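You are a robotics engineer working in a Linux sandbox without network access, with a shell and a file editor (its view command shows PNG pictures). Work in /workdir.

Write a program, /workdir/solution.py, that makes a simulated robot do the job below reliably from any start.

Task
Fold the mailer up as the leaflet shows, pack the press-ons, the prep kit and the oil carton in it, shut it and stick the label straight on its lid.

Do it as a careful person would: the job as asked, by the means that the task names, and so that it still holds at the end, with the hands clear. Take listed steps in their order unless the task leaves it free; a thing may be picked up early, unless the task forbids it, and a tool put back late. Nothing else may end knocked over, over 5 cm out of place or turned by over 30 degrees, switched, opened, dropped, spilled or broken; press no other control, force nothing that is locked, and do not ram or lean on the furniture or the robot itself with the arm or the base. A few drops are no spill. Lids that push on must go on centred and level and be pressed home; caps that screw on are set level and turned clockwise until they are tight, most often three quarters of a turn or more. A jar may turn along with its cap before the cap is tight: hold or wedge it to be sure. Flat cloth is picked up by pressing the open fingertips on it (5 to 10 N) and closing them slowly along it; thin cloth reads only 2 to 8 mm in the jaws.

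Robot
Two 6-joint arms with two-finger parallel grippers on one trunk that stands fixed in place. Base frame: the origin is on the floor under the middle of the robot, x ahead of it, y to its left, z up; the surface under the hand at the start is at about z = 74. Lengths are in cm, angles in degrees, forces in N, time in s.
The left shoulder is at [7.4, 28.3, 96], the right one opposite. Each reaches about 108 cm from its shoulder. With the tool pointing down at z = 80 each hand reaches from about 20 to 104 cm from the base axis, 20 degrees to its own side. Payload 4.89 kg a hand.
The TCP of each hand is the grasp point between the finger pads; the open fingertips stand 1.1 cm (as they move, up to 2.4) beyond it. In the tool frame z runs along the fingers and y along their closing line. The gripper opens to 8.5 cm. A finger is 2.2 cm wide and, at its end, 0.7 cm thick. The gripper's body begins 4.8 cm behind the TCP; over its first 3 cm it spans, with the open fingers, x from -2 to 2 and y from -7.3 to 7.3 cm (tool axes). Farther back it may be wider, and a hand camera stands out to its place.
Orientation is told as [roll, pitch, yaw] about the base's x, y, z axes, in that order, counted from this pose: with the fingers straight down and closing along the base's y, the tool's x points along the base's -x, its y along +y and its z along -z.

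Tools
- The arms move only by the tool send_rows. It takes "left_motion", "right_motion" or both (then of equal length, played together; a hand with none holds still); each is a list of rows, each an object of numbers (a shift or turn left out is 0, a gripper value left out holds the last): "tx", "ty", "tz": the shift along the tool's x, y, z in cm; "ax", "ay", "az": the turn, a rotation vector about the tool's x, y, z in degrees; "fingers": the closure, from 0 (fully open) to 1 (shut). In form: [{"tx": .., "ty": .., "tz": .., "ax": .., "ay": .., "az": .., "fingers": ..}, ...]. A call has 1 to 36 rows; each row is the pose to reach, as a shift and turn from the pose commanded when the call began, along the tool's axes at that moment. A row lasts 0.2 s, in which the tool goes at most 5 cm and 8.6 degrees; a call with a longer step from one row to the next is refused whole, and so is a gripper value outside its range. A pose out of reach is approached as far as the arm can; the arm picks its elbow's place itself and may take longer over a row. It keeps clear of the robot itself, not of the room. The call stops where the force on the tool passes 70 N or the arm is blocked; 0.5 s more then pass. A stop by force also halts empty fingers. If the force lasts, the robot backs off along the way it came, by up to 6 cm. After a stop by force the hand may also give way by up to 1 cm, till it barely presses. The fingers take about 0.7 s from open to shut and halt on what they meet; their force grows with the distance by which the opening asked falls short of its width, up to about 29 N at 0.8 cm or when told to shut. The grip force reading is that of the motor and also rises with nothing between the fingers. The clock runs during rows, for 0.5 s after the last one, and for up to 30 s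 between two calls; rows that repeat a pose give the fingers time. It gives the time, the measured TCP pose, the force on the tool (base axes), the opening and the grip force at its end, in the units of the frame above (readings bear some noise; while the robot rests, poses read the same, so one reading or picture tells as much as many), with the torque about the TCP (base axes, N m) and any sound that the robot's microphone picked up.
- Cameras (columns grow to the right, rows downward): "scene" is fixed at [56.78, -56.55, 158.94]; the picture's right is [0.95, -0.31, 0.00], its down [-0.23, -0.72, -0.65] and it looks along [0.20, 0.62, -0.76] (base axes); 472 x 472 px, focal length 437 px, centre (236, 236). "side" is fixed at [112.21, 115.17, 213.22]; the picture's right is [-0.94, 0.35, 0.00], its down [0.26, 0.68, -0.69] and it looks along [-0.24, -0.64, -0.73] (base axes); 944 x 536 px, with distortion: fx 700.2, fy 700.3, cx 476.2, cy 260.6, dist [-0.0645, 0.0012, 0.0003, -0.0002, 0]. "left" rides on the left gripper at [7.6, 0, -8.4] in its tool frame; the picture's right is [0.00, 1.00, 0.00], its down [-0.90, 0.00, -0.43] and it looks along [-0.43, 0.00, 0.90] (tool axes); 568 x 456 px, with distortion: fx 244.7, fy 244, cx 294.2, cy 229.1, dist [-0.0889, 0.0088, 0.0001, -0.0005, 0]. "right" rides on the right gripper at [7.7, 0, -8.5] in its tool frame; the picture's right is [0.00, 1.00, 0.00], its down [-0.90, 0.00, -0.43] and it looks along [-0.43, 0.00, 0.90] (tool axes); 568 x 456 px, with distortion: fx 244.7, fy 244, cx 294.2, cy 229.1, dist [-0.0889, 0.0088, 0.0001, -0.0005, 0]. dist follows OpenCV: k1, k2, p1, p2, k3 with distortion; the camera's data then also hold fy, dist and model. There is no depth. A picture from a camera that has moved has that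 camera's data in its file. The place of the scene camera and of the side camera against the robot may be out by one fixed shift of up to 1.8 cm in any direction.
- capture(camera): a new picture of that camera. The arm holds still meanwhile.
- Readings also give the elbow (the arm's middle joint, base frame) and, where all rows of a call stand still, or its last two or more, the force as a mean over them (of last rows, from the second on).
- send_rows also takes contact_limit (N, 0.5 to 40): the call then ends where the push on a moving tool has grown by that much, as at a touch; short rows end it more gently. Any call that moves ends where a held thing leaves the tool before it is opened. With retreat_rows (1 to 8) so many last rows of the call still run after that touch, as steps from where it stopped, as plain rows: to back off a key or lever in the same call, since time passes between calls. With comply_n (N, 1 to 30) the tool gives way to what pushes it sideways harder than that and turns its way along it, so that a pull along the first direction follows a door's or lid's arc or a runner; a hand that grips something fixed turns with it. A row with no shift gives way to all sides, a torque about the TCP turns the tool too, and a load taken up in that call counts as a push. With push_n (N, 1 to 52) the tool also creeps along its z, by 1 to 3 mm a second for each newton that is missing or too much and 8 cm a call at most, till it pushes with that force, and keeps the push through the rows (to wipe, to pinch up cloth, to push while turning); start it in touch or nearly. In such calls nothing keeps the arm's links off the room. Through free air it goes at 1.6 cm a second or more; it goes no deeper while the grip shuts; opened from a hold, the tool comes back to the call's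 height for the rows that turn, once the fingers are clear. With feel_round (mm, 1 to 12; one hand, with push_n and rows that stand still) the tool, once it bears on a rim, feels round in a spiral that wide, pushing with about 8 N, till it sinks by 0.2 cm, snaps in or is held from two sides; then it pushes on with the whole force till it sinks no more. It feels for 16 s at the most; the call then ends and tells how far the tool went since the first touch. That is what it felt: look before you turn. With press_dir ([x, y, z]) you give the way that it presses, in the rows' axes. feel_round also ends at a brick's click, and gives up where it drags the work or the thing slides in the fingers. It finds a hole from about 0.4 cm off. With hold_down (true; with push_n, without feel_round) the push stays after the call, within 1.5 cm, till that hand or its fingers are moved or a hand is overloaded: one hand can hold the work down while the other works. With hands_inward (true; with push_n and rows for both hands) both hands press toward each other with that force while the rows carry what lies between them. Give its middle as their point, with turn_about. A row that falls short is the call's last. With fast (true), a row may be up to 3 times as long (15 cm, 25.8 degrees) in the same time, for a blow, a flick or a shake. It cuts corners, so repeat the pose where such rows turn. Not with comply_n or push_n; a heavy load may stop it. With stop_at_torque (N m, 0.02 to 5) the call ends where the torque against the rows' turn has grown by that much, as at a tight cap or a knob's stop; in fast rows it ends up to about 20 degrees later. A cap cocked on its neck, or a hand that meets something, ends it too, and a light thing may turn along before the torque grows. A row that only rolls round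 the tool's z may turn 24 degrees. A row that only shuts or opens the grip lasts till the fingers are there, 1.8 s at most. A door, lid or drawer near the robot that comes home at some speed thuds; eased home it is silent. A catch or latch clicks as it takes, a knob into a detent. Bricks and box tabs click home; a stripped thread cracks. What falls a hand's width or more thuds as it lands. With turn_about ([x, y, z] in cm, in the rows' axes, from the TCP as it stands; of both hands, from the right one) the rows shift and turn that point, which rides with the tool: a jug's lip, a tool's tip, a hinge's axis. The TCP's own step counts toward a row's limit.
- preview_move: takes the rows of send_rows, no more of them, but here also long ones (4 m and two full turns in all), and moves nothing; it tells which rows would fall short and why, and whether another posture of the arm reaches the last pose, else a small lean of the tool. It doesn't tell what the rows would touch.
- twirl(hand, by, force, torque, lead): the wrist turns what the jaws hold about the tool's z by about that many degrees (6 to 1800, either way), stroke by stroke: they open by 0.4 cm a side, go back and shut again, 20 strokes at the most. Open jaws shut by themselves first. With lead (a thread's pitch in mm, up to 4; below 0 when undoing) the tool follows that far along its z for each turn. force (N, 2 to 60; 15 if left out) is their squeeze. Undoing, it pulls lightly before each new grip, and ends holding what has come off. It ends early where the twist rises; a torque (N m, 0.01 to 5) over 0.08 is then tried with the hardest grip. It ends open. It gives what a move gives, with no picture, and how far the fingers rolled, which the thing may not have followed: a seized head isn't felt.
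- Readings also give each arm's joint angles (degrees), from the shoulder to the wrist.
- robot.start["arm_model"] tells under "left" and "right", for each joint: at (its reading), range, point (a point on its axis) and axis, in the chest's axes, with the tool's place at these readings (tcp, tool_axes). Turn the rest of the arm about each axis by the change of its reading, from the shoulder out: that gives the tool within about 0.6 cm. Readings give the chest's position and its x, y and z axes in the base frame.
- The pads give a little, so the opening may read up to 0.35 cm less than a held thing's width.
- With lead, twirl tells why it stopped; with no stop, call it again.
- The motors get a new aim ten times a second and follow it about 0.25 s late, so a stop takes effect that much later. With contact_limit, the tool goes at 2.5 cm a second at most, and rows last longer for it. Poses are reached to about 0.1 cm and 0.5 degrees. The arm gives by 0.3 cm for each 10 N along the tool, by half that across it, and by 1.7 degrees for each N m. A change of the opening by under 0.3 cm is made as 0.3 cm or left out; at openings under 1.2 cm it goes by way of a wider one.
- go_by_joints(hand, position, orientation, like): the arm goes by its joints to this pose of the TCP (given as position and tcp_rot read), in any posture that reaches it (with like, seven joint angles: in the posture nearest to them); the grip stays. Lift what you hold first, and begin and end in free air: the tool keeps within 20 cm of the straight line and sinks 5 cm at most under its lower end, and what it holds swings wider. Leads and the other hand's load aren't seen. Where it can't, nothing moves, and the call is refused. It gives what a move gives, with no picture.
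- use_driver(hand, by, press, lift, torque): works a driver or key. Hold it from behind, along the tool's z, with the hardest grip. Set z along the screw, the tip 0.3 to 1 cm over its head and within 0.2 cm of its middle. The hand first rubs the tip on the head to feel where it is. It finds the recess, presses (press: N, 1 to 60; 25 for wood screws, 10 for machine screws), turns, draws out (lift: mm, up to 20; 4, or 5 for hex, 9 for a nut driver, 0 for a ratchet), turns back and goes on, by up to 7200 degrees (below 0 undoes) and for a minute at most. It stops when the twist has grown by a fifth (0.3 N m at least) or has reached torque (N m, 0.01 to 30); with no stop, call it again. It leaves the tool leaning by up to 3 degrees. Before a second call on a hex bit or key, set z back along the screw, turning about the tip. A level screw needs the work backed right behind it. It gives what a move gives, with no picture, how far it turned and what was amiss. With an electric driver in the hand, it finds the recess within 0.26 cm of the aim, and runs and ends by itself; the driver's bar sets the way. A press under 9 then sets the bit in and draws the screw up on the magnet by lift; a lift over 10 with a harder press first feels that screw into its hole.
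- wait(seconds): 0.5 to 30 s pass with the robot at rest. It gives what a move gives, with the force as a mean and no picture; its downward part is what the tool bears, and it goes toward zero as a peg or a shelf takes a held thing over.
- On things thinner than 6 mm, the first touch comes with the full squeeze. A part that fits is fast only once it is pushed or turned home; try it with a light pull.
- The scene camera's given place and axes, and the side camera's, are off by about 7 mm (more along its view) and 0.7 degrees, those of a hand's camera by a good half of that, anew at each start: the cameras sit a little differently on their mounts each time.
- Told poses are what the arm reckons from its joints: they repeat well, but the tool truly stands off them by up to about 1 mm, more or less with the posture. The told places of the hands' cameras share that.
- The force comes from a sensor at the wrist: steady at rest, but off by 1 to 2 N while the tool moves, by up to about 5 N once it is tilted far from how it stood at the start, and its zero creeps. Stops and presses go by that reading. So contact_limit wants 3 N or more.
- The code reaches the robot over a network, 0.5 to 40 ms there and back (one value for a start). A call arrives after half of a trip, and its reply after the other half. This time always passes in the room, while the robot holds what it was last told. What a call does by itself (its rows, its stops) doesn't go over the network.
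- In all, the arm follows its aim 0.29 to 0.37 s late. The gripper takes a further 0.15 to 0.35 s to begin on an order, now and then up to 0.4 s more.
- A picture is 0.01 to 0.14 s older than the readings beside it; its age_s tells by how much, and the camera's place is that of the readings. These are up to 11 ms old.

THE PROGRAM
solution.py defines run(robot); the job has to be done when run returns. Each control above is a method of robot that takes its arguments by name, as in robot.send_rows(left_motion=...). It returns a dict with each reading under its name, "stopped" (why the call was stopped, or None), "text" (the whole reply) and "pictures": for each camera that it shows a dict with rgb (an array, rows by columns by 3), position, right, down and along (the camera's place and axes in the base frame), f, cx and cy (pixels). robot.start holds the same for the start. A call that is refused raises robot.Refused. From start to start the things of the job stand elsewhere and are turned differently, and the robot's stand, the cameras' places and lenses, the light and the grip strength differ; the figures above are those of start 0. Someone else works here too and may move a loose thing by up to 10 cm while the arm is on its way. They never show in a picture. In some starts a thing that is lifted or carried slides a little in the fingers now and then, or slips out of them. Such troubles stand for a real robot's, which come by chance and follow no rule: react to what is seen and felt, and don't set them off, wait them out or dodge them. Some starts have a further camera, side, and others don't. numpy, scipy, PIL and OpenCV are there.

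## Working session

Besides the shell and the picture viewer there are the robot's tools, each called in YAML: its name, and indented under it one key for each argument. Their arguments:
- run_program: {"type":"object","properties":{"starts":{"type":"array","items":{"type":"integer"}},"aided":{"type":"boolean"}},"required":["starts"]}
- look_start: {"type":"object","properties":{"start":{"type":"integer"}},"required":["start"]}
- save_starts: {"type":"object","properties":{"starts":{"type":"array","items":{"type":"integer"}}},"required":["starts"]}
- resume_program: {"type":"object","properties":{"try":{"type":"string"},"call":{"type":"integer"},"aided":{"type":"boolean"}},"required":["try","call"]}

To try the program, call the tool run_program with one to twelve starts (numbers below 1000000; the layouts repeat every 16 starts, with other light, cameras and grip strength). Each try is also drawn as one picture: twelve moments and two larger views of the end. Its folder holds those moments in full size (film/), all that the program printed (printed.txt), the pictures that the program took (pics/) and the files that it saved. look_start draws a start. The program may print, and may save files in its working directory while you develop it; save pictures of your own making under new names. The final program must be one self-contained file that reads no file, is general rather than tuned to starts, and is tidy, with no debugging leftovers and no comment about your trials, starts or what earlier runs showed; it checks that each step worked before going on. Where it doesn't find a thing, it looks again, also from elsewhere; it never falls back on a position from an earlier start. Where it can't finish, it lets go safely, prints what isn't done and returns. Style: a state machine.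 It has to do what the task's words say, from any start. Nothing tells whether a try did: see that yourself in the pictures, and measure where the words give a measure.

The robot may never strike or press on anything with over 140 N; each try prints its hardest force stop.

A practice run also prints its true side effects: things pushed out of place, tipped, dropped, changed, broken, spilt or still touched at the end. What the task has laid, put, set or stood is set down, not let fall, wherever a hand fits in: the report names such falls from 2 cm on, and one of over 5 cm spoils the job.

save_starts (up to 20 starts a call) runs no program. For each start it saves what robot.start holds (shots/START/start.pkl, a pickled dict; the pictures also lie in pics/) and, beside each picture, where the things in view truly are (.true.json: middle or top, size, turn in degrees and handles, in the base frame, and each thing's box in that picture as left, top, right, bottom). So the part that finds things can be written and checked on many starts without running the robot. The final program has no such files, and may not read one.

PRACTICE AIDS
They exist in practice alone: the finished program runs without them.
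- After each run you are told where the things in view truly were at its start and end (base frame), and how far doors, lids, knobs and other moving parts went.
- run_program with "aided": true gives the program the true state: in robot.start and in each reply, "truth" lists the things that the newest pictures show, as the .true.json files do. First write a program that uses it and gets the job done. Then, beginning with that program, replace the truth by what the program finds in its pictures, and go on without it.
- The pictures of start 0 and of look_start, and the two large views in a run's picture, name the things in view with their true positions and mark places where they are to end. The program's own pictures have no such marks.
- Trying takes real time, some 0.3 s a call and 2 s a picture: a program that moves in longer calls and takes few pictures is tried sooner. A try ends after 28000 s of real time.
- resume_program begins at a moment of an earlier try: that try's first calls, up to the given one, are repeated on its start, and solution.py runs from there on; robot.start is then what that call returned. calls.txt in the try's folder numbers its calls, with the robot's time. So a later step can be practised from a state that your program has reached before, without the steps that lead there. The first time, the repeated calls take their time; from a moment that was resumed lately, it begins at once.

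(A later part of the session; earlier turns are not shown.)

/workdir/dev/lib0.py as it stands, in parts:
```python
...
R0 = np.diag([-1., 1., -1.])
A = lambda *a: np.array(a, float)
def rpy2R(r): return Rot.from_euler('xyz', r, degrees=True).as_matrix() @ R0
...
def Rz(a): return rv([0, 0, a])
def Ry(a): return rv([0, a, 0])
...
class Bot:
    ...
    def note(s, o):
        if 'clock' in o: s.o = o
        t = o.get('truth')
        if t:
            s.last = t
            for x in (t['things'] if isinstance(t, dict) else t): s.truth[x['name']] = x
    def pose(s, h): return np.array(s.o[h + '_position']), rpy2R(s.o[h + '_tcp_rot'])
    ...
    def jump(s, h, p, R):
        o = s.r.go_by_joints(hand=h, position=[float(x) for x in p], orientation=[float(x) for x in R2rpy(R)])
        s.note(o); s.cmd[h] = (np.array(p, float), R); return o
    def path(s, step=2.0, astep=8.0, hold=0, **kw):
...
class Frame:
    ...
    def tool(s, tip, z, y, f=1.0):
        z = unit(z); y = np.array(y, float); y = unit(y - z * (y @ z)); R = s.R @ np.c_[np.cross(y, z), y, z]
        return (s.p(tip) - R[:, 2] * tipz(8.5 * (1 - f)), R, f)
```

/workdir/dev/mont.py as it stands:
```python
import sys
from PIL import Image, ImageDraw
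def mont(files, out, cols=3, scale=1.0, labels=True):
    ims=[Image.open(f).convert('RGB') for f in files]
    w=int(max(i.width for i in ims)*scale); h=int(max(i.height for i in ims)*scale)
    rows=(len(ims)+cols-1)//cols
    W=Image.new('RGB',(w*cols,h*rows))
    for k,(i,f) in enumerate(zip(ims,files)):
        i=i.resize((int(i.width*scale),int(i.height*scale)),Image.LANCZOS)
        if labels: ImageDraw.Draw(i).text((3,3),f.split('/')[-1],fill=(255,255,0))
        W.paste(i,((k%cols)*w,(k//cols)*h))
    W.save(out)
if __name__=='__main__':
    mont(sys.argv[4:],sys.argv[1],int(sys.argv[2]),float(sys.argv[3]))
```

```bash
cd /workdir; cat $(ls -d runs/* | tail -1)/printed.txt | head -16
```

```text
STOP in row 7 (left hand): the force on the tool changed 
[press] t=7 L [-0.04, -0.01, 0.25] F[-1.1, -2.6, 8.6] w8.55 | [60.0, -4.8, 74.1] -90 0 | fw=0
[drag] t=10 L [0.03, 2.92, 0.25] F[0.1, -4.3, 9.0] w8.60 | [62.5, -4.9, 74.1] -90 0 | fw=0
[twist] t=12 L [-0.01, 3.08, 0.22] F[-0.4, 0.9, 7.2] w8.60 | [62.5, -4.9, 74.1] -90 0 | fw=0
[0.09, 0.06, -0.21]
[twist] t=14 L [0.05, 1.17, 0.23] F[0.2, 3.0, 7.0] w8.65 | [61.8, -4.8, 74.1] -92 0 | fw=0
[up] t=15 L [-0.01, 0.97, 4.86] F[0.3, -0.3, 0.2] w8.53 | [61.8, -4.8, 74.1] -92 0 | fw=0
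STOP in row 6 (left hand): the force on the tool changed 
[hold] t=21 L [1.49, 2.8, 0.58] F[-2.9, -11.3, 44.6] w0.00 | [61.8, -4.8, 74.1] -92 0 | fw=0
[push] t=28 R [1.98, -13.46, 0.02] F[-0.5, -4.4, 0.6] w0.00 | [61.8, -4.8, 74.1] -92 0 | fw=-0
[a0] t=29 R [2.01, -13.4, -0.0] F[0.4, -13.8, 1.6] w0.00 | [61.9, -4.8, 74.1] -92 0 | fw=-0
[a10] t=31 R [2.03, -13.21, 0.96] F[0.5, -13.8, -1.0] w0.00 | [62.0, -4.8, 74.1] -92 0 | fw=8
[a20] t=33 R [2.0, -12.91, 2.05] F[1.3, -13.9, -1.1] w0.00 | [62.0, -4.8, 74.1] -92 0 | fw=18
[a30] t=35 R [2.02, -12.41, 3.18] F[1.3, -15.6, 2.9] w0.00 | [62.0, -4.8, 74.1] -92 0 | fw=29
[a40] t=36 R [2.02, -11.67, 4.29] F[0.8, -12.0, 4.1] w0.00 | [62.1, -4.8, 74.1] -92 0 | fw=41
[a50] t=38 R [1.99, -10.72, 5.18] F[2.2, -11.7, 8.0] w0.00 | [62.1, -4.8, 74.1] -92 0 | fw=52
```

```bash
cd /workdir; cat runs/008_start6/calls.txt | sed -n 18,28p; cat dev/lib0.py > solution.py; cat >> solution.py <<'EOF'
def run(robot):
    b = Bot(robot)
    M = Frame([62.1, -4.8], -92)
    say = lambda t, h='right': b.say(t, M, (h,), only='fw rfe')
    X = 6; y = [-1, 0, 0]
    z = [0, 1, -1]
    def at(a, r=4.5):
        c, s = np.cos(np.radians(a)), np.sin(np.radians(a))
        return M.tool([X, -5.9 - r * c - 0.15 * s - .8, r * s - .15 * c + .15 - .8], z, y)
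    b.path(right=[M.tool([X, -14.5, 1.2], z, y)], step=2); say('under')
    b.path(right=[at(a) for a in range(30, 61, 5)], step=1)
    for T in (0, 0, 3, 5, 10, 20, 30, 60, 120):
        b.path(right=[at(a, 5) for a in range(60, 131, 5)], step=1, hold=3)
        t = T
        while t > 0: b.note(robot.wait(seconds=min(t, 30))); t -= 30
        say(f'held{T}')
        b.path(right=[at(a, 5) for a in range(130, 49, -10)], step=2); say(f'rel')
    b.note(robot.wait(seconds=30)); say('waited')
    b.note(robot.wait(seconds=30)); say('waited')
EOF
```

```text
18 38.4 s send_rows
19 40.3 s send_rows
20 42.9 s send_rows
21 44.8 s send_rows
22 48.7 s send_rows
23 50.3 s send_rows
24 54.2 s send_rows
25 56.3 s send_rows
26 59.5 s send_rows
27 70.1 s wait
28 72.2 s send_rows
```

resume_program:
  try: "008_start6"
  call: 21
  aided: true

```text
start 6: the program ran to its end; ended at 424 s after 33 calls; force stops 0; side effects: order box is still touched; picture: runs/009_start6/film.png
truly, at the start (base frame, cm): mailer middle [60.0, -4.8, 74.1], turned -90.0 degrees; press-ons middle [89.5, 20.9, 74.8], turned -73.0 degrees; mailer inside top [60.4, -4.8, 74.3], turned -90.0 degrees; prep kit middle [70.0, 26.8, 74.8], turned -135.0 degrees; oil carton middle [57.3, 30.6, 74.9], turned 19.0 degrees; label middle [70.9, -39.2, 81.5], turned -85.0 degrees; mailer right back ear middle [69.1, -16.4, 74.1], turned to 0.0 degrees (shut 90.0, open 0.0); label feeder middle [73.7, -39.0, 77.7], turned -85.0 degrees; mailer right inner wall middle [60.0, -24.5, 74.1], turned to 0.0 degrees (shut 90.0, open 0.0); mailer right wall top middle [60.0, -21.0, 74.1], turned to 0.0 degrees (shut 90.0, open 0.0); mailer right outer wall middle [60.0, -17.4, 74.1],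 turned to -0.0 degrees (shut 90.0, open 0.0); mailer right lid wing middle [78.2, -15.4, 74.1], turned to 0.0 degrees (shut 90.0, open 0.0); mailer left inner wall middle [60.0, 14.9, 74.1], turned to 0.0 degrees (shut 90.0, open 0.0); mailer back wall middle [69.2, -4.8, 74.1], turned to -0.0 degrees (shut 90.0, open 0.0); mailer right front ear middle [51.0, -16.4, 74.1], turned to -0.0 degrees (shut 90.0, open 0.0); mailer left wall top middle [60.0, 11.4, 74.1], turned to 0.0 degrees (shut 90.0, open 0.0)
truly, at the end (base frame, cm): mailer middle [62.1, -4.8, 74.1], turned -92.0 degrees; press-ons middle [89.5, 20.9, 74.8], turned -73.0 degrees; mailer inside top [62.5, -4.8, 74.3], turned -92.0 degrees; prep kit middle [70.0, 26.8, 74.8], turned -135.0 degrees; oil carton middle [57.3, 30.6, 74.9], turned 19.0 degrees; label middle [70.9, -39.2, 81.5], turned -85.0 degrees; mailer back wall middle [71.3, -5.1, 74.1], turned to 0.0 degrees (shut 90.0, open 0.0); mailer right front ear middle [55.1, -16.2, 77.2], turned to 0.0 degrees (shut 90.0, open 0.0); mailer front wall middle [55.5, -4.6, 77.3], turned to 76.2 degrees (shut 90.0, open 0.0); mailer left outer wall middle [62.6, 7.8, 74.2], turned to 0.1 degrees (shut 90.0, open 0.0); mailer left back ear middle [71.5, 6.5, 74.2], turned to 0.1 degrees (shut 90.0, open 0.0); mailer right outer wall middle [61.7, -17.4, 74.2], turned to 0.1 degrees (shut 90.0, open 0.0); mailer right back ear middle [70.8, -16.7, 74.2], turned to 0.1 degrees (shut 90.0, open 0.0); mailer left front ear middle [55.9, 7.0, 77.2], turned to 0.0 degrees (shut 90.0, open 0.0); mailer lid middle [80.3, -5.4, 74.2], turned to -0.0 degrees (shut 90.0, open 0.0); mailer left wall top middle [62.7, 11.4, 74.2], turned to -0.1 degrees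 (shut 90.0, open 0.0)
truly, parts that move: mailer right back ear turns from 90 (shut) to 0 (open) degrees: 0 at the start, 0 to 0.1 on the way, 0.1 at the end; mailer right inner wall turns from 90 (shut) to 0 (open) degrees: 0 at the start, 0 to 0 on the way, 0 at the end; mailer right wall top turns from 90 (shut) to 0 (open) degrees: 0 at the start, -0.1 to 0 on the way, -0.1 at the end; mailer right outer wall turns from 90 (shut) to 0 (open) degrees: -0 at the start, -0 to 0.1 on the way, 0.1 at the end; mailer right lid wing turns from 90 (shut) to 0 (open) degrees: 0 at the start, 0 to 0 on the way, 0 at the end; mailer left inner wall turns from 90 (shut) to 0 (open) degrees: 0 at the start, 0 to 0 on the way, 0 at the end; mailer back wall turns from 90 (shut) to 0 (open) degrees: -0 at the start, -0 to -0 on the way, 0 at the end; mailer right front ear turns from 90 (shut) to 0 (open) degrees: -0 at the start, -0 to -0 on the way, 0 at the end
[under] t=46 R [5.96, -14.54, 1.16] F[-1.7, -2.7, -0.4] w0.00 | [62.1, -4.8, 74.1] -92 0 | rfe=0 fw=29
[held0] t=53 R [5.93, -3.64, 3.35] F[-0.4, -5.5, 1.5] w0.00 | [62.1, -4.8, 74.1] -92 0 | rfe=0 fw=129
[rel] t=55 R [5.99, -10.03, 3.09] F[-1.4, -2.3, 0.1] w0.00 | [62.1, -4.8, 74.1] -92 0 | rfe=0 fw=67
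[held0] t=59 R [5.95, -3.71, 3.34] F[-1.0, -5.2, 2.4] w0.00 | [62.1, -4.8, 74.1] -92 0 | rfe=0 fw=128
[rel] t=62 R [5.93, -10.05, 3.1] F[-0.9, -2.2, 0.0] w0.00 | [62.1, -4.8, 74.1] -92 0 | rfe=0 fw=71
[held3] t=70 R [5.95, -3.7, 3.32] F[-0.8, -4.2, 3.0] w0.00 | [62.1, -4.8, 74.1] -92 0 | rfe=0 fw=128
[rel] t=72 R [5.95, -10.02, 3.05] F[-2.2, -2.6, -0.6] w0.00 | [62.1, -4.8, 74.1] -92 0 | rfe=0 fw=75
[held5] t=82 R [5.93, -3.65, 3.31] F[-2.7, -4.9, 1.5] w0.00 | [62.1, -4.8, 74.1] -92 0 | rfe=0 fw=129
[rel] t=84 R [5.96, -9.99, 3.06] F[-1.1, -2.0, -0.5] w0.00 | [62.1, -4.8, 74.1] -92 0 | rfe=0 fw=76
[held10] t=99 R [5.94, -3.68, 3.31] F[-1.5, -4.3, 2.6] w0.00 | [62.1, -4.8, 74.1] -92 0 | rfe=0 fw=128
[rel] t=102 R [6.03, -10.03, 3.06] F[-1.5, -2.6, 0.0] w0.00 | [62.1, -4.8, 74.1] -92 0 | rfe=0 fw=76
[held20] t=126 R [5.93, -3.67, 3.28] F[-0.8, -3.8, 1.9] w0.00 | [62.1, -4.8, 74.1] -92 0 | rfe=0 fw=129
[rel] t=129 R [5.95, -10.05, 3.07] F[-1.5, -2.7, -0.5] w0.00 | [62.1, -4.8, 74.1] -92 0 | rfe=0 fw=76
[held30] t=164 R [5.94, -3.64, 3.33] F[-1.7, -5.1, 1.1] w0.00 | [62.1, -4.8, 74.1] -92 0 | rfe=0 fw=128
[rel] t=166 R [5.99, -10.01, 3.11] F[-1.6, -2.9, 0.2] w0.00 | [62.1, -4.8, 74.1] -92 0 | rfe=0 fw=76
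[held60] t=232 R [5.96, -3.68, 3.3] F[-1.3, -4.3, 2.2] w0.00 | [62.1, -4.8, 74.1] -92 0 | rfe=0 fw=128
[rel] t=234 R [5.98, -10.06, 3.11] F[-1.1, -2.9, -0.5] w0.00 | [62.1, -4.8, 74.1] -92 0 | rfe=0 fw=76
[held120] t=360 R [5.93, -3.67, 3.28] F[-1.5, -4.6, 2.0] w0.00 | [62.1, -4.8, 74.1] -92 0 | rfe=0 fw=128
[rel] t=363 R [6.0, -10.02, 3.12] F[-2.2, -2.6, 0.0] w0.00 | [62.1, -4.8, 74.1] -92 0 | rfe=0 fw=76
[waited] t=393 R [6.01, -10.01, 3.11] F[-2.0, -3.2, -0.1] w0.00 | [62.1, -4.8, 74.1] -92 0 | rfe=0 fw=76
[waited] t=424 R [6.01, -10.01, 3.11] F[-1.9, -2.7, -0.3] w0.00 | [62.1, -4.8, 74.1] -92 0 | rfe=0 fw=76
```

```bash
cd /workdir
cat dev/lib0.py > solution.py; cat >> solution.py <<'EOF'
def run(robot):
    b = Bot(robot)
    m = b.truth['mailer']; M = Frame(m['centre'], m['yaw'])
    log = []
    def cap(h):
        p = b.cap(h); log.append((h, p, b.pose('left'), b.pose('right'), b.o['left_width'], b.o['right_width']))
    def view(h, at, d, yaw, pitch=15):
        R = Rz(yaw) @ Ry(pitch) @ R0
        cam = M.p(at[0], at[1], d) - Rz(yaw) @ A(d * np.tan(np.radians(25.5 - pitch - 12)), 0, 0)
        b.jump(h, cam - R @ A(7.6, 0, -8.4), R); cap(h)
    b.jump('right', [55, -45, 105], R0)
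    for yaw in (0, -80, 80): view('left', (0, 7), 38, yaw)
    for at, yaw in (((-14, 0), 0), ((0, 0), 0), ((14, 0), 0), ((9, -8), 0), ((9, 11), 0), ((8, 21), 0), ((0, 26), 0), ((0,-9), 0)): view('left', at, 18, yaw)
    b.jump('left', [55, 45, 105], R0)
    for yaw in (0, -80, 80): view('right', (0, 7), 38, yaw)
    # look at the left gripper with the right camera
    R = Rz(90) @ Ry(-64) @ R0
    b.jump('right', A(62, -22, 92) - R @ A(7.6, 0, -8.4), R)
    for yaw in (0, 90):
        b.jump('left', [62, 5, 92], Rz(yaw) @ R0)
        for f in (0, 0.5, 1):
            b.path(left=[b.cmd['left'] + (f,)], hold=5); cap('right')
            if yaw == 0: cap('left')
    pickle.dump(log, open('calib6.pkl', 'wb'))
EOF
```

```text
(no output)
```

run_program:
  starts: [6]

```text
start 6: the program crashed; ended at 0 s after 0 calls; force stops 0; side effects: none; picture: runs/010_start6/film.png
truly, at the start (base frame, cm): mailer middle [60.0, -4.8, 74.1], turned -90.0 degrees; press-ons middle [89.5, 20.9, 74.8], turned -73.0 degrees; mailer inside top [60.4, -4.8, 74.3], turned -90.0 degrees; prep kit middle [70.0, 26.8, 74.8], turned -135.0 degrees; oil carton middle [57.3, 30.6, 74.9], turned 19.0 degrees; label middle [70.9, -39.2, 81.5], turned -85.0 degrees; mailer right back ear middle [69.1, -16.4, 74.1], turned to 0.0 degrees (shut 90.0, open 0.0); label feeder middle [73.7, -39.0, 77.7], turned -85.0 degrees; mailer right inner wall middle [60.0, -24.5, 74.1], turned to 0.0 degrees (shut 90.0, open 0.0); mailer right wall top middle [60.0, -21.0, 74.1], turned to 0.0 degrees (shut 90.0, open 0.0); mailer right outer wall middle [60.0, -17.4, 74.1], turned to -0.0 degrees (shut 90.0, open 0.0); mailer right lid wing middle [78.2, -15.4, 74.1], turned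 to 0.0 degrees (shut 90.0, open 0.0); mailer left inner wall middle [60.0, 14.9, 74.1], turned to 0.0 degrees (shut 90.0, open 0.0); mailer back wall middle [69.2, -4.8, 74.1], turned to -0.0 degrees (shut 90.0, open 0.0); mailer right front ear middle [51.0, -16.4, 74.1], turned to -0.0 degrees (shut 90.0, open 0.0); mailer left wall top middle [60.0, 11.4, 74.1], turned to 0.0 degrees (shut 90.0, open 0.0)
truly, at the end (base frame, cm): mailer middle [60.0, -4.8, 74.1], turned -90.0 degrees; press-ons middle [89.5, 20.9, 74.8], turned -73.0 degrees; mailer inside top [60.4, -4.8, 74.3], turned -90.0 degrees; prep kit middle [70.0, 26.8, 74.8], turned -135.0 degrees; oil carton middle [57.3, 30.6, 74.9], turned 19.0 degrees; label middle [70.9, -39.2, 81.5], turned -85.0 degrees; mailer right back ear middle [69.1, -16.4, 74.1], turned to 0.0 degrees (shut 90.0, open 0.0); label feeder middle [73.7, -39.0, 77.7], turned -85.0 degrees; mailer right inner wall middle [60.0, -24.5, 74.1], turned to 0.0 degrees (shut 90.0, open 0.0); mailer right wall top middle [60.0, -21.0, 74.1], turned to 0.0 degrees (shut 90.0, open 0.0); mailer right outer wall middle [60.0, -17.4, 74.1], turned to -0.0 degrees (shut 90.0, open 0.0); mailer right lid wing middle [78.2, -15.4, 74.1], turned to 0.0 degrees (shut 90.0, open 0.0); mailer left inner wall middle [60.0, 14.9, 74.1], turned to 0.0 degrees (shut 90.0, open 0.0); mailer back wall middle [69.2, -4.8, 74.1], turned to -0.0 degrees (shut 90.0, open 0.0); mailer right front ear middle [51.0, -16.4, 74.1], turned to -0.0 degrees (shut 90.0, open 0.0); mailer left wall top middle [60.0, 11.4, 74.1], turned to 0.0 degrees (shut 90.0, open 0.0)
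truly, parts that move: mailer right back ear turns from 90 (shut) to 0 (open) degrees: 0 at the start, 0 to 0 on the way, 0 at the end; mailer right inner wall turns from 90 (shut) to 0 (open) degrees: 0 at the start, 0 to 0 on the way, 0 at the end; mailer right wall top turns from 90 (shut) to 0 (open) degrees: 0 at the start, 0 to 0 on the way, 0 at the end; mailer right outer wall turns from 90 (shut) to 0 (open) degrees: -0 at the start, -0 to -0 on the way, -0 at the end; mailer right lid wing turns from 90 (shut) to 0 (open) degrees: 0 at the start, 0 to 0 on the way, 0 at the end; mailer left inner wall turns from 90 (shut) to 0 (open) degrees: 0 at the start, 0 to 0 on the way, 0 at the end; mailer back wall turns from 90 (shut) to 0 (open) degrees: -0 at the start, -0 to -0 on the way, -0 at the end; mailer right front ear turns from 90 (shut) to 0 (open) degrees: -0 at the start, -0 to -0 on the way, -0 at the end
Traceback (most recent call last):
  File "solution.py", line 93, in run
    m = b.truth['mailer']; M = Frame(m['centre'], m['yaw'])
        ~~~~~~~^^^^^^^^^^
KeyError: 'mailer'
```

```bash
cd /workdir; d=$(ls -d runs/* | tail -1); ls $d; python3 dev/mont.py v/a.png 6 0.55 $(ls $d/pics/*.png | grep -v 000_)
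```

```text
film
film.png
pics
printed.txt
solution.pyTraceback (most recent call last):
  File "/workdir/dev/mont.py", line 14, in <module>
    mont(sys.argv[4:],sys.argv[1],int(sys.argv[2]),float(sys.argv[3]))
    ~~~~^^^^^^^^^^^^^^^^^^^^^^^^^^^^^^^^^^^^^^^^^^^^^^^^^^^^^^^^^^^^^^
  File "/workdir/dev/mont.py", line 5, in mont
    w=int(max(i.width for i in ims)*scale); h=int(max(i.height for i in ims)*scale)
          ~~~^^^^^^^^^^^^^^^^^^^^^^
ValueError: max() iterable argument is empty
```

View /workdir/v/a.png

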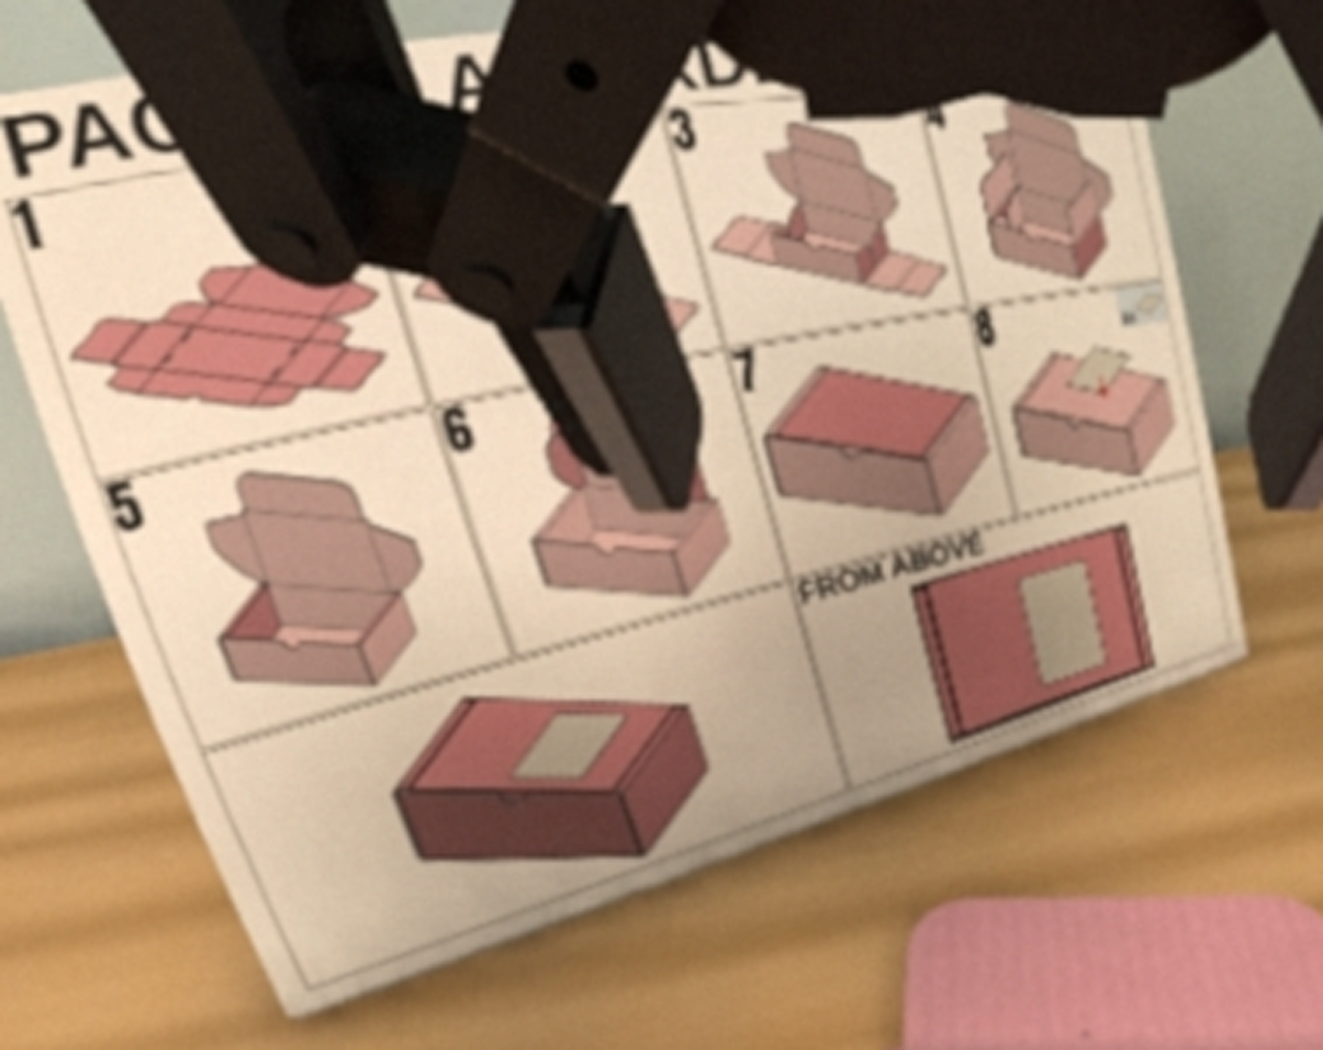

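run_program:
  starts: [6]
  aided: true

```text
start 6: the program crashed; ended at 1 s after 2 calls; force stops 0; side effects: none; picture: runs/011_start6/film.png
truly, at the start (base frame, cm): mailer middle [60.0, -4.8, 74.1], turned -90.0 degrees; press-ons middle [89.5, 20.9, 74.8], turned -73.0 degrees; mailer inside top [60.4, -4.8, 74.3], turned -90.0 degrees; prep kit middle [70.0, 26.8, 74.8], turned -135.0 degrees; oil carton middle [57.3, 30.6, 74.9], turned 19.0 degrees; label middle [70.9, -39.2, 81.5], turned -85.0 degrees; mailer right back ear middle [69.1, -16.4, 74.1], turned to 0.0 degrees (shut 90.0, open 0.0); label feeder middle [73.7, -39.0, 77.7], turned -85.0 degrees; mailer right inner wall middle [60.0, -24.5, 74.1], turned to 0.0 degrees (shut 90.0, open 0.0); mailer right wall top middle [60.0, -21.0, 74.1], turned to 0.0 degrees (shut 90.0, open 0.0); mailer right outer wall middle [60.0, -17.4, 74.1], turned to -0.0 degrees (shut 90.0, open 0.0); mailer right lid wing middle [78.2, -15.4, 74.1], turned to 0.0 degrees (shut 90.0, open 0.0); mailer left inner wall middle [60.0, 14.9, 74.1], turned to 0.0 degrees (shut 90.0, open 0.0); mailer back wall middle [69.2, -4.8, 74.1], turned to -0.0 degrees (shut 90.0, open 0.0); mailer right front ear middle [51.0, -16.4, 74.1], turned to -0.0 degrees (shut 90.0, open 0.0); mailer left wall top middle [60.0, 11.4, 74.1], turned to 0.0 degrees (shut 90.0, open 0.0)
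truly, at the end (base frame, cm): mailer middle [60.0, -4.8, 74.1], turned -90.0 degrees; press-ons middle [89.5, 20.9, 74.8], turned -73.0 degrees; mailer inside top [60.4, -4.8, 74.3], turned -90.0 degrees; prep kit middle [70.0, 26.8, 74.8], turned -135.0 degrees; oil carton middle [57.3, 30.6, 74.9], turned 19.0 degrees; label middle [70.9, -39.2, 81.5], turned -85.0 degrees; mailer left inner wall middle [60.0, 14.9, 74.1], turned to 0.0 degrees (shut 90.0, open 0.0); label feeder middle [73.7, -39.0, 77.7], turned -85.0 degrees; mailer left wall top middle [60.0, 11.4, 74.1], turned to 0.0 degrees (shut 90.0, open 0.0); mailer right inner wall middle [60.0, -24.5, 74.1], turned to 0.0 degrees (shut 90.0, open 0.0); mailer left outer wall middle [60.0, 7.8, 74.1], turned to -0.0 degrees (shut 90.0, open 0.0); mailer right wall top middle [60.0, -21.0, 74.1], turned to 0.0 degrees (shut 90.0, open 0.0); mailer left back ear middle [69.0, 6.8, 74.1], turned to 0.0 degrees (shut 90.0, open 0.0); mailer left front ear middle [51.0, 6.8, 74.1], turned to -0.0 degrees (shut 90.0, open 0.0); mailer right outer wall middle [60.0, -17.4, 74.1], turned to -0.0 degrees (shut 90.0, open 0.0); mailer right front ear middle [51.0, -16.4, 74.1], turned to -0.0 degrees (shut 90.0, open 0.0)
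truly, parts that move: mailer right back ear turns from 90 (shut) to 0 (open) degrees: 0 at the start, 0 to 0 on the way, 0 at the end; mailer right inner wall turns from 90 (shut) to 0 (open) degrees: 0 at the start, 0 to 0 on the way, 0 at the end; mailer right wall top turns from 90 (shut) to 0 (open) degrees: 0 at the start, 0 to 0 on the way, 0 at the end; mailer right outer wall turns from 90 (shut) to 0 (open) degrees: -0 at the start, -0 to -0 on the way, -0 at the end; mailer right lid wing turns from 90 (shut) to 0 (open) degrees: 0 at the start, 0 to 0 on the way, 0 at the end; mailer left inner wall turns from 90 (shut) to 0 (open) degrees: 0 at the start, 0 to 0 on the way, 0 at the end; mailer back wall turns from 90 (shut) to 0 (open) degrees: -0 at the start, -0 to -0 on the way, -0 at the end; mailer right front ear turns from 90 (shut) to 0 (open) degrees: -0 at the start, -0 to -0 on the way, -0 at the end
Traceback (most recent call last):
  File "solution.py", line 102, in run
    for yaw in (0, -80, 80): view('left', (0, 7), 38, yaw)
                             ~~~~^^^^^^^^^^^^^^^^^^^^^^^^^
  File "solution.py", line 100, in view
    b.jump(h, cam - R @ A(7.6, 0, -8.4), R); cap(h)
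    ~~~~~~^^^^^^^^^^^^^^^^^^^^^^^^^^^^^^^^^
  File "solution.py", line 32, in jump
    o = s.r.go_by_joints(hand=h, position=[float(x) for x in p], orientation=[float(x) for x in R2rpy(R)])
Refused: it found no way there; nothing moved
```

```bash
cd /workdir; d=$(ls -d runs/* | tail -1); ls $d; python3 dev/mont.py v/a.png 6 0.55 $(ls $d/pics/*.png | grep -v 000_)
```

```text
calls.txt
film
film.png
pics
printed.txt
solution.pyTraceback (most recent call last):
  File "/workdir/dev/mont.py", line 14, in <module>
    mont(sys.argv[4:],sys.argv[1],int(sys.argv[2]),float(sys.argv[3]))
    ~~~~^^^^^^^^^^^^^^^^^^^^^^^^^^^^^^^^^^^^^^^^^^^^^^^^^^^^^^^^^^^^^^
  File "/workdir/dev/mont.py", line 5, in mont
    w=int(max(i.width for i in ims)*scale); h=int(max(i.height for i in ims)*scale)
          ~~~^^^^^^^^^^^^^^^^^^^^^^
ValueError: max() iterable argument is empty
```

View /workdir/v/a.png

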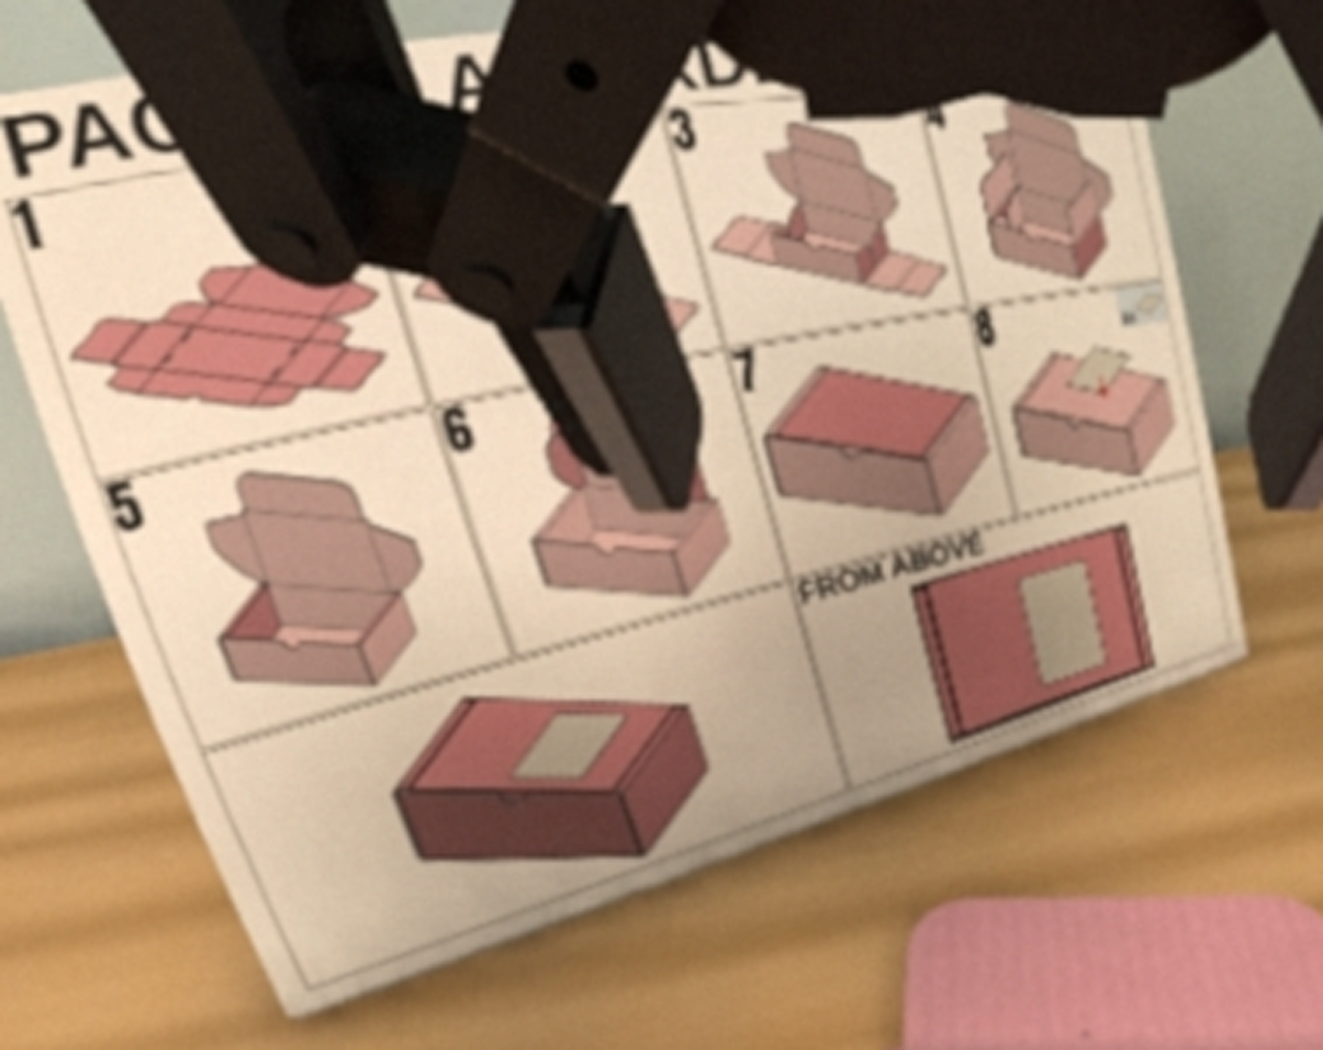

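```bash
cd /workdir; cat > dev/kin.py <<'EOF'
UPPER, FORE, SIDE, WRIST, REACH_TOOL = 42.5, 39.2, 13.4, 10.0, 24.2
def ik(h, p, R):
    """joint angles (6) and link points for the elbow-up posture, or None"""
    sg = 1 if h == 'left' else -1
    base = A(6, 42 * sg, 96); z = R[:, 2]
    W = p - REACH_TOOL * z - base
    rho = np.hypot(W[0], W[1])
    if rho < SIDE + 1: return None
    hd = np.arctan2(W[1], W[0]) + sg * np.arcsin(SIDE / rho)
    u = A(np.cos(hd), np.sin(hd), 0); n = sg * A(u[1], -u[0], 0)
    a = sg * np.cross(n, z); s = np.linalg.norm(a)
    if s < 1e-3: return None
    a /= s
    V = W - WRIST * a; x, y = V @ u, V[2]; d = np.hypot(x, y)
    c = (d * d - UPPER ** 2 - FORE ** 2) / (2 * UPPER * FORE)
    if abs(c) > 1: return None
    q3 = np.arccos(c); q2 = np.arctan2(x, y) - np.arctan2(FORE * np.sin(q3), UPPER + FORE * c)
    q4 = q2 + q3 + np.arctan2(a[2], a @ u)
    q5 = np.arccos(z @ n)
    q6 = sg * np.arctan2(a @ R[:, 1], -a @ R[:, 0])
    E = base + UPPER * (np.sin(q2) * u + A(0, 0, np.cos(q2)))
    return np.degrees([-sg * hd, q2, q3, q4, q5, q6]), (E, base + V - SIDE * n, base + V, base + W)
EOF
cat dev/lib0.py dev/kin.py > /tmp/t.py; cat >> /tmp/t.py <<'EOF'
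import re
for f in ['runs/002_start0/printed.txt','runs/003_start6/printed.txt']:
    t=open(f).read()
    for h in ('left','right'):
        P=re.findall(h+r'_position: (\[.*?\])',t);Rr=re.findall(h+r'_tcp_rot: (\[.*?\])',t);J=re.findall(h+r'_joint angles: (\[.*?\])',t)
        for p,r,j in list(zip(P,Rr,J))[1::3]:
            q=ik(h,np.array(eval(p)),rpy2R(eval(r)))
            print(h,r,np.round(q[0]-np.delete(eval(j),2),1),j)
EOF
python3 /tmp/t.py
```

```text
left [0.0, -24.9, -18.1] [ 0.   0.1 -0.2 -0.2 -0.   0.2] [18.0, 58.6, 0.0, 32.0, 115.6, 90.0, -0.1]
left [-0.1, 0.0, -0.2] [-0.  -0.   0.1  0.1  0.  12.4] [-6.0, 16.8, 0.0, 82.6, 99.4, 89.9, -6.2]
left [0.0, 0.1, -0.3] [-0.   0.   0.   0.1  0.  12.4] [-5.9, 16.9, 0.0, 82.5, 99.3, 90.0, -6.2]
right [0.0, -0.1, 0.0] [-0.  -0.1 -0.   0.  -0.  27.1] [-13.5, -1.2, 0.0, 105.0, 103.8, 90.0, -13.6]
right [0.0, -0.1, 0.1] [-0.  -0.1 -0.   0.  -0.  27.2] [-13.5, -1.2, 0.0, 105.0, 103.8, 90.0, -13.6]
right [-0.1, -44.9, 57.3] [-0.000e+00  0.000e+00  1.000e-01  1.000e-01  0.000e+00  1.564e+02] [-24.3, 46.3, 0.0, 86.5, 141.2, 45.7, -78.2]
left [-21.9, -0.2, 0.0] [  0.    0.    0.1   0.1  -0.1 -41. ] [19.1, 40.1, 0.0, 101.4, 149.2, 69.5, 20.5]
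right [0.0, 0.0, 0.0] [ 0.  -0.   0.   0.   0.  -6.7] [3.3, 21.9, 0.0, 79.3, 101.2, 90.0, 3.4]
```

```bash
cd /workdir; sed -i 's/q6 = sg \* np.arctan2/q6 = -sg * np.arctan2/' dev/kin.py; cat dev/kin.py >> dev/lib0.py; python3 - <<'EOF'
s=open('solution.py').read()
r=s[s.index('def run(robot):'):]
r=r.replace("def view(h, at, d, yaw, pitch=15):","def view(h, at, d, yaw, pitch=8):").replace("        b.jump(h, cam - R @ A(7.6, 0, -8.4), R); cap(h)","""        p = cam - R @ A(7.6, 0, -8.4)
        if ik(h, p, R) is None: print('no ik', at, yaw); return
        b.path(**{h: [(p, R)]}, step=4); cap(h)""").replace("38, yaw","34, yaw").replace("np.radians(25.5 - pitch - 12)","np.radians(25.5 - pitch - 15)").replace("b.jump('left', [55, 45, 105], R0)","b.path(left=[([60, 0, 105], R0), ([55, 45, 105], R0)], step=4)")
open('solution.py','w').write(open('dev/lib0.py').read()+r)
EOF
```

```text
(no output)
```

run_program:
  starts: [6]
  aided: true

```text
start 6: the program ran to its end; ended at 57 s after 42 calls; force stops 0; side effects: none; picture: runs/012_start6/film.png
truly, at the start (base frame, cm): mailer middle [60.0, -4.8, 74.1], turned -90.0 degrees; press-ons middle [89.5, 20.9, 74.8], turned -73.0 degrees; mailer inside top [60.4, -4.8, 74.3], turned -90.0 degrees; prep kit middle [70.0, 26.8, 74.8], turned -135.0 degrees; oil carton middle [57.3, 30.6, 74.9], turned 19.0 degrees; label middle [70.9, -39.2, 81.5], turned -85.0 degrees; mailer right back ear middle [69.1, -16.4, 74.1], turned to 0.0 degrees (shut 90.0, open 0.0); label feeder middle [73.7, -39.0, 77.7], turned -85.0 degrees; mailer right inner wall middle [60.0, -24.5, 74.1], turned to 0.0 degrees (shut 90.0, open 0.0); mailer right wall top middle [60.0, -21.0, 74.1], turned to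 0.0 degrees (shut 90.0, open 0.0); mailer right outer wall middle [60.0, -17.4, 74.1], turned to -0.0 degrees (shut 90.0, open 0.0); mailer right lid wing middle [78.2, -15.4, 74.1], turned to 0.0 degrees (shut 90.0, open 0.0); mailer left inner wall middle [60.0, 14.9, 74.1], turned to 0.0 degrees (shut 90.0, open 0.0); mailer back wall middle [69.2, -4.8, 74.1], turned to -0.0 degrees (shut 90.0, open 0.0); mailer right front ear middle [51.0, -16.4, 74.1], turned to -0.0 degrees (shut 90.0, open 0.0); mailer left wall top middle [60.0, 11.4, 74.1], turned to 0.0 degrees (shut 90.0, open 0.0)
truly, at the end (base frame, cm): mailer middle [60.0, -4.8, 74.1], turned -90.0 degrees; press-ons middle [89.5, 20.9, 74.8], turned -73.0 degrees; mailer inside top [60.4, -4.8, 74.3], turned -90.0 degrees; prep kit middle [70.0, 26.8, 74.8], turned -135.0 degrees; oil carton middle [57.3, 30.6, 74.9], turned 19.0 degrees; label middle [70.9, -39.2, 81.5], turned -85.0 degrees; mailer left outer wall middle [60.0, 7.8, 74.1], turned to -0.0 degrees (shut 90.0, open 0.0); mailer left wall top middle [60.0, 11.4, 74.1], turned to 0.0 degrees (shut 90.0, open 0.0); mailer left back ear middle [69.0, 6.8, 74.1], turned to 0.0 degrees (shut 90.0, open 0.0); mailer left inner wall middle [60.0, 14.9, 74.1], turned to 0.0 degrees (shut 90.0, open 0.0); mailer left front ear middle [51.0, 6.8, 74.1], turned to -0.0 degrees (shut 90.0, open 0.0); mailer back wall middle [69.2, -4.8, 74.1], turned to -0.0 degrees (shut 90.0, open 0.0); mailer right outer wall middle [60.0, -17.4, 74.1], turned to -0.0 degrees (shut 90.0, open 0.0); mailer right back ear middle [69.1, -16.4, 74.1], turned to 0.0 degrees (shut 90.0, open 0.0); mailer front wall middle [50.9, -4.8, 74.1], turned to 0.0 degrees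 (shut 90.0, open 0.0); mailer right wall top middle [60.0, -21.0, 74.1], turned to 0.0 degrees (shut 90.0, open 0.0)
truly, parts that move: mailer right back ear turns from 90 (shut) to 0 (open) degrees: 0 at the start, 0 to 0 on the way, 0 at the end; mailer right inner wall turns from 90 (shut) to 0 (open) degrees: 0 at the start, 0 to 0 on the way, 0 at the end; mailer right wall top turns from 90 (shut) to 0 (open) degrees: 0 at the start, 0 to 0 on the way, 0 at the end; mailer right outer wall turns from 90 (shut) to 0 (open) degrees: -0 at the start, -0 to -0 on the way, -0 at the end; mailer right lid wing turns from 90 (shut) to 0 (open) degrees: 0 at the start, 0 to 0 on the way, 0 at the end; mailer left inner wall turns from 90 (shut) to 0 (open) degrees: 0 at the start, 0 to 0 on the way, 0 at the end; mailer back wall turns from 90 (shut) to 0 (open) degrees: -0 at the start, -0 to -0 on the way, -0 at the end; mailer right front ear turns from 90 (shut) to 0 (open) degrees: -0 at the start, -0 to -0 on the way, -0 at the end
no ik (9, 11) 0
no ik (8, 21) 0
no ik (0, 26) 0
```

```bash
cd /workdir; d=$(ls -d runs/* | tail -1); ls $d; rm v/a.png; python3 dev/mont.py v/a.png 6 0.5 $(ls $d/pics/*.png | grep -v 000_)
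```

```text
calib6.pkl
calls.txt
film
film.png
pics
printed.txt
solution.py
```

View /workdir/v/a.png

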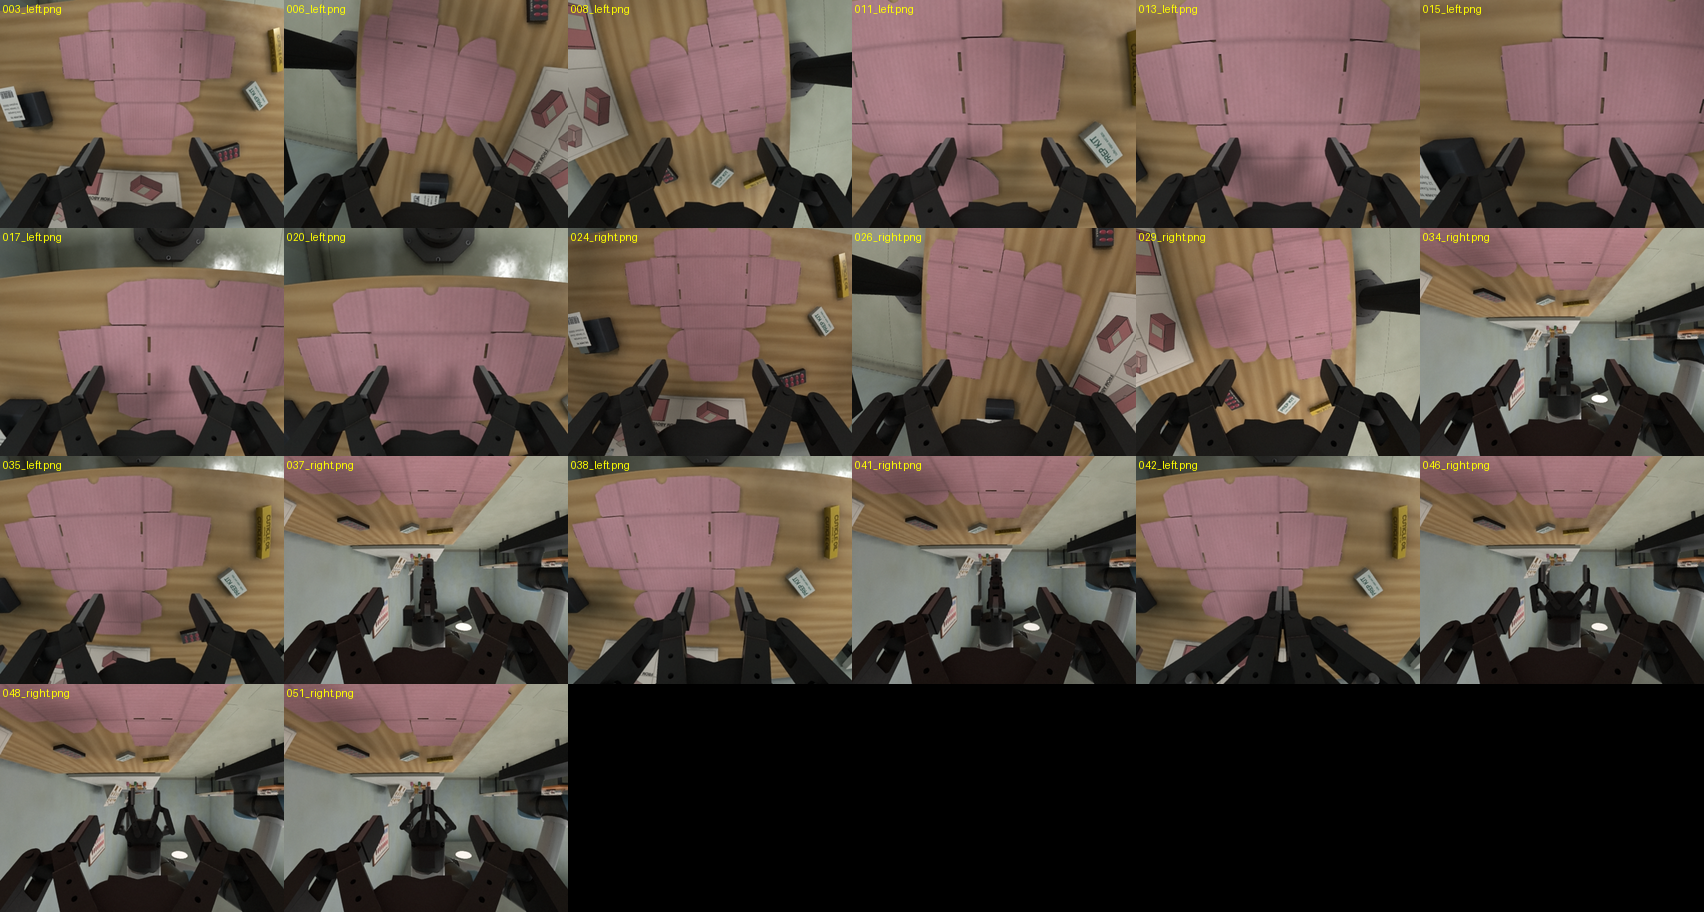

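```bash
cd /workdir; cat > dev/vis0.py <<'EOF'
import numpy as np, cv2, pickle
def project(pic, P):
    P = np.asarray(P, float); d = P - pic['position']
    z = d @ pic['along']; x = d @ pic['right'] / z; y = d @ pic['down'] / z
    k = pic.get('dist', np.zeros(5)); r2 = x * x + y * y; g = 1 + k[0] * r2 + k[1] * r2 * r2
    xd = x * g + 2 * k[2] * x * y + k[3] * (r2 + 2 * x * x); yd = y * g + k[2] * (r2 + 2 * y * y) + 2 * k[3] * x * y
    uv = np.stack([pic['f'] * xd + pic['cx'], pic.get('fy', pic['f']) * yd + pic['cy']], -1)
    uv[(z <= 0.1) | (r2 > 3.5)] = -1e4
    return uv
def rect(pic, P):
    uv = project(pic, P).astype(np.float32)
    return cv2.remap(pic['rgb'], uv[..., 0], uv[..., 1], cv2.INTER_CUBIC)
EOF
python3 - <<'EOF'
import sys; sys.path.insert(0,'/workdir/dev')
from vis0 import *
xs=np.arange(130,30,-0.3); ys=np.arange(70,-70,-0.3)
P=np.stack(list(np.meshgrid(xs,ys,indexing='ij'))+[np.full((len(xs),len(ys)),74.)],-1)
T=[]
for s in range(16):
    d=pickle.load(open(f'/workdir/shots/{s}/start.pkl','rb'))
    im=rect(d['pictures']['side'],P).copy()
    for x in range(40,130,10): cv2.line(im,(0,int((130-x)/.3)),(15,int((130-x)/.3)),(255,255,0),1); cv2.putText(im,str(x),(16,int((130-x)/.3)+4),0,.35,(255,255,0))
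    cv2.line(im,(233,320),(233,333),(255,255,0)); cv2.putText(im,str(s),(430,20),0,.6,(255,255,0))
    T.append(im)
cv2.imwrite('/workdir/v/b.png',np.vstack([np.hstack(T[i:i+4]) for i in range(0,16,4)])[...,::-1])
EOF
```

```text
(no output)
```

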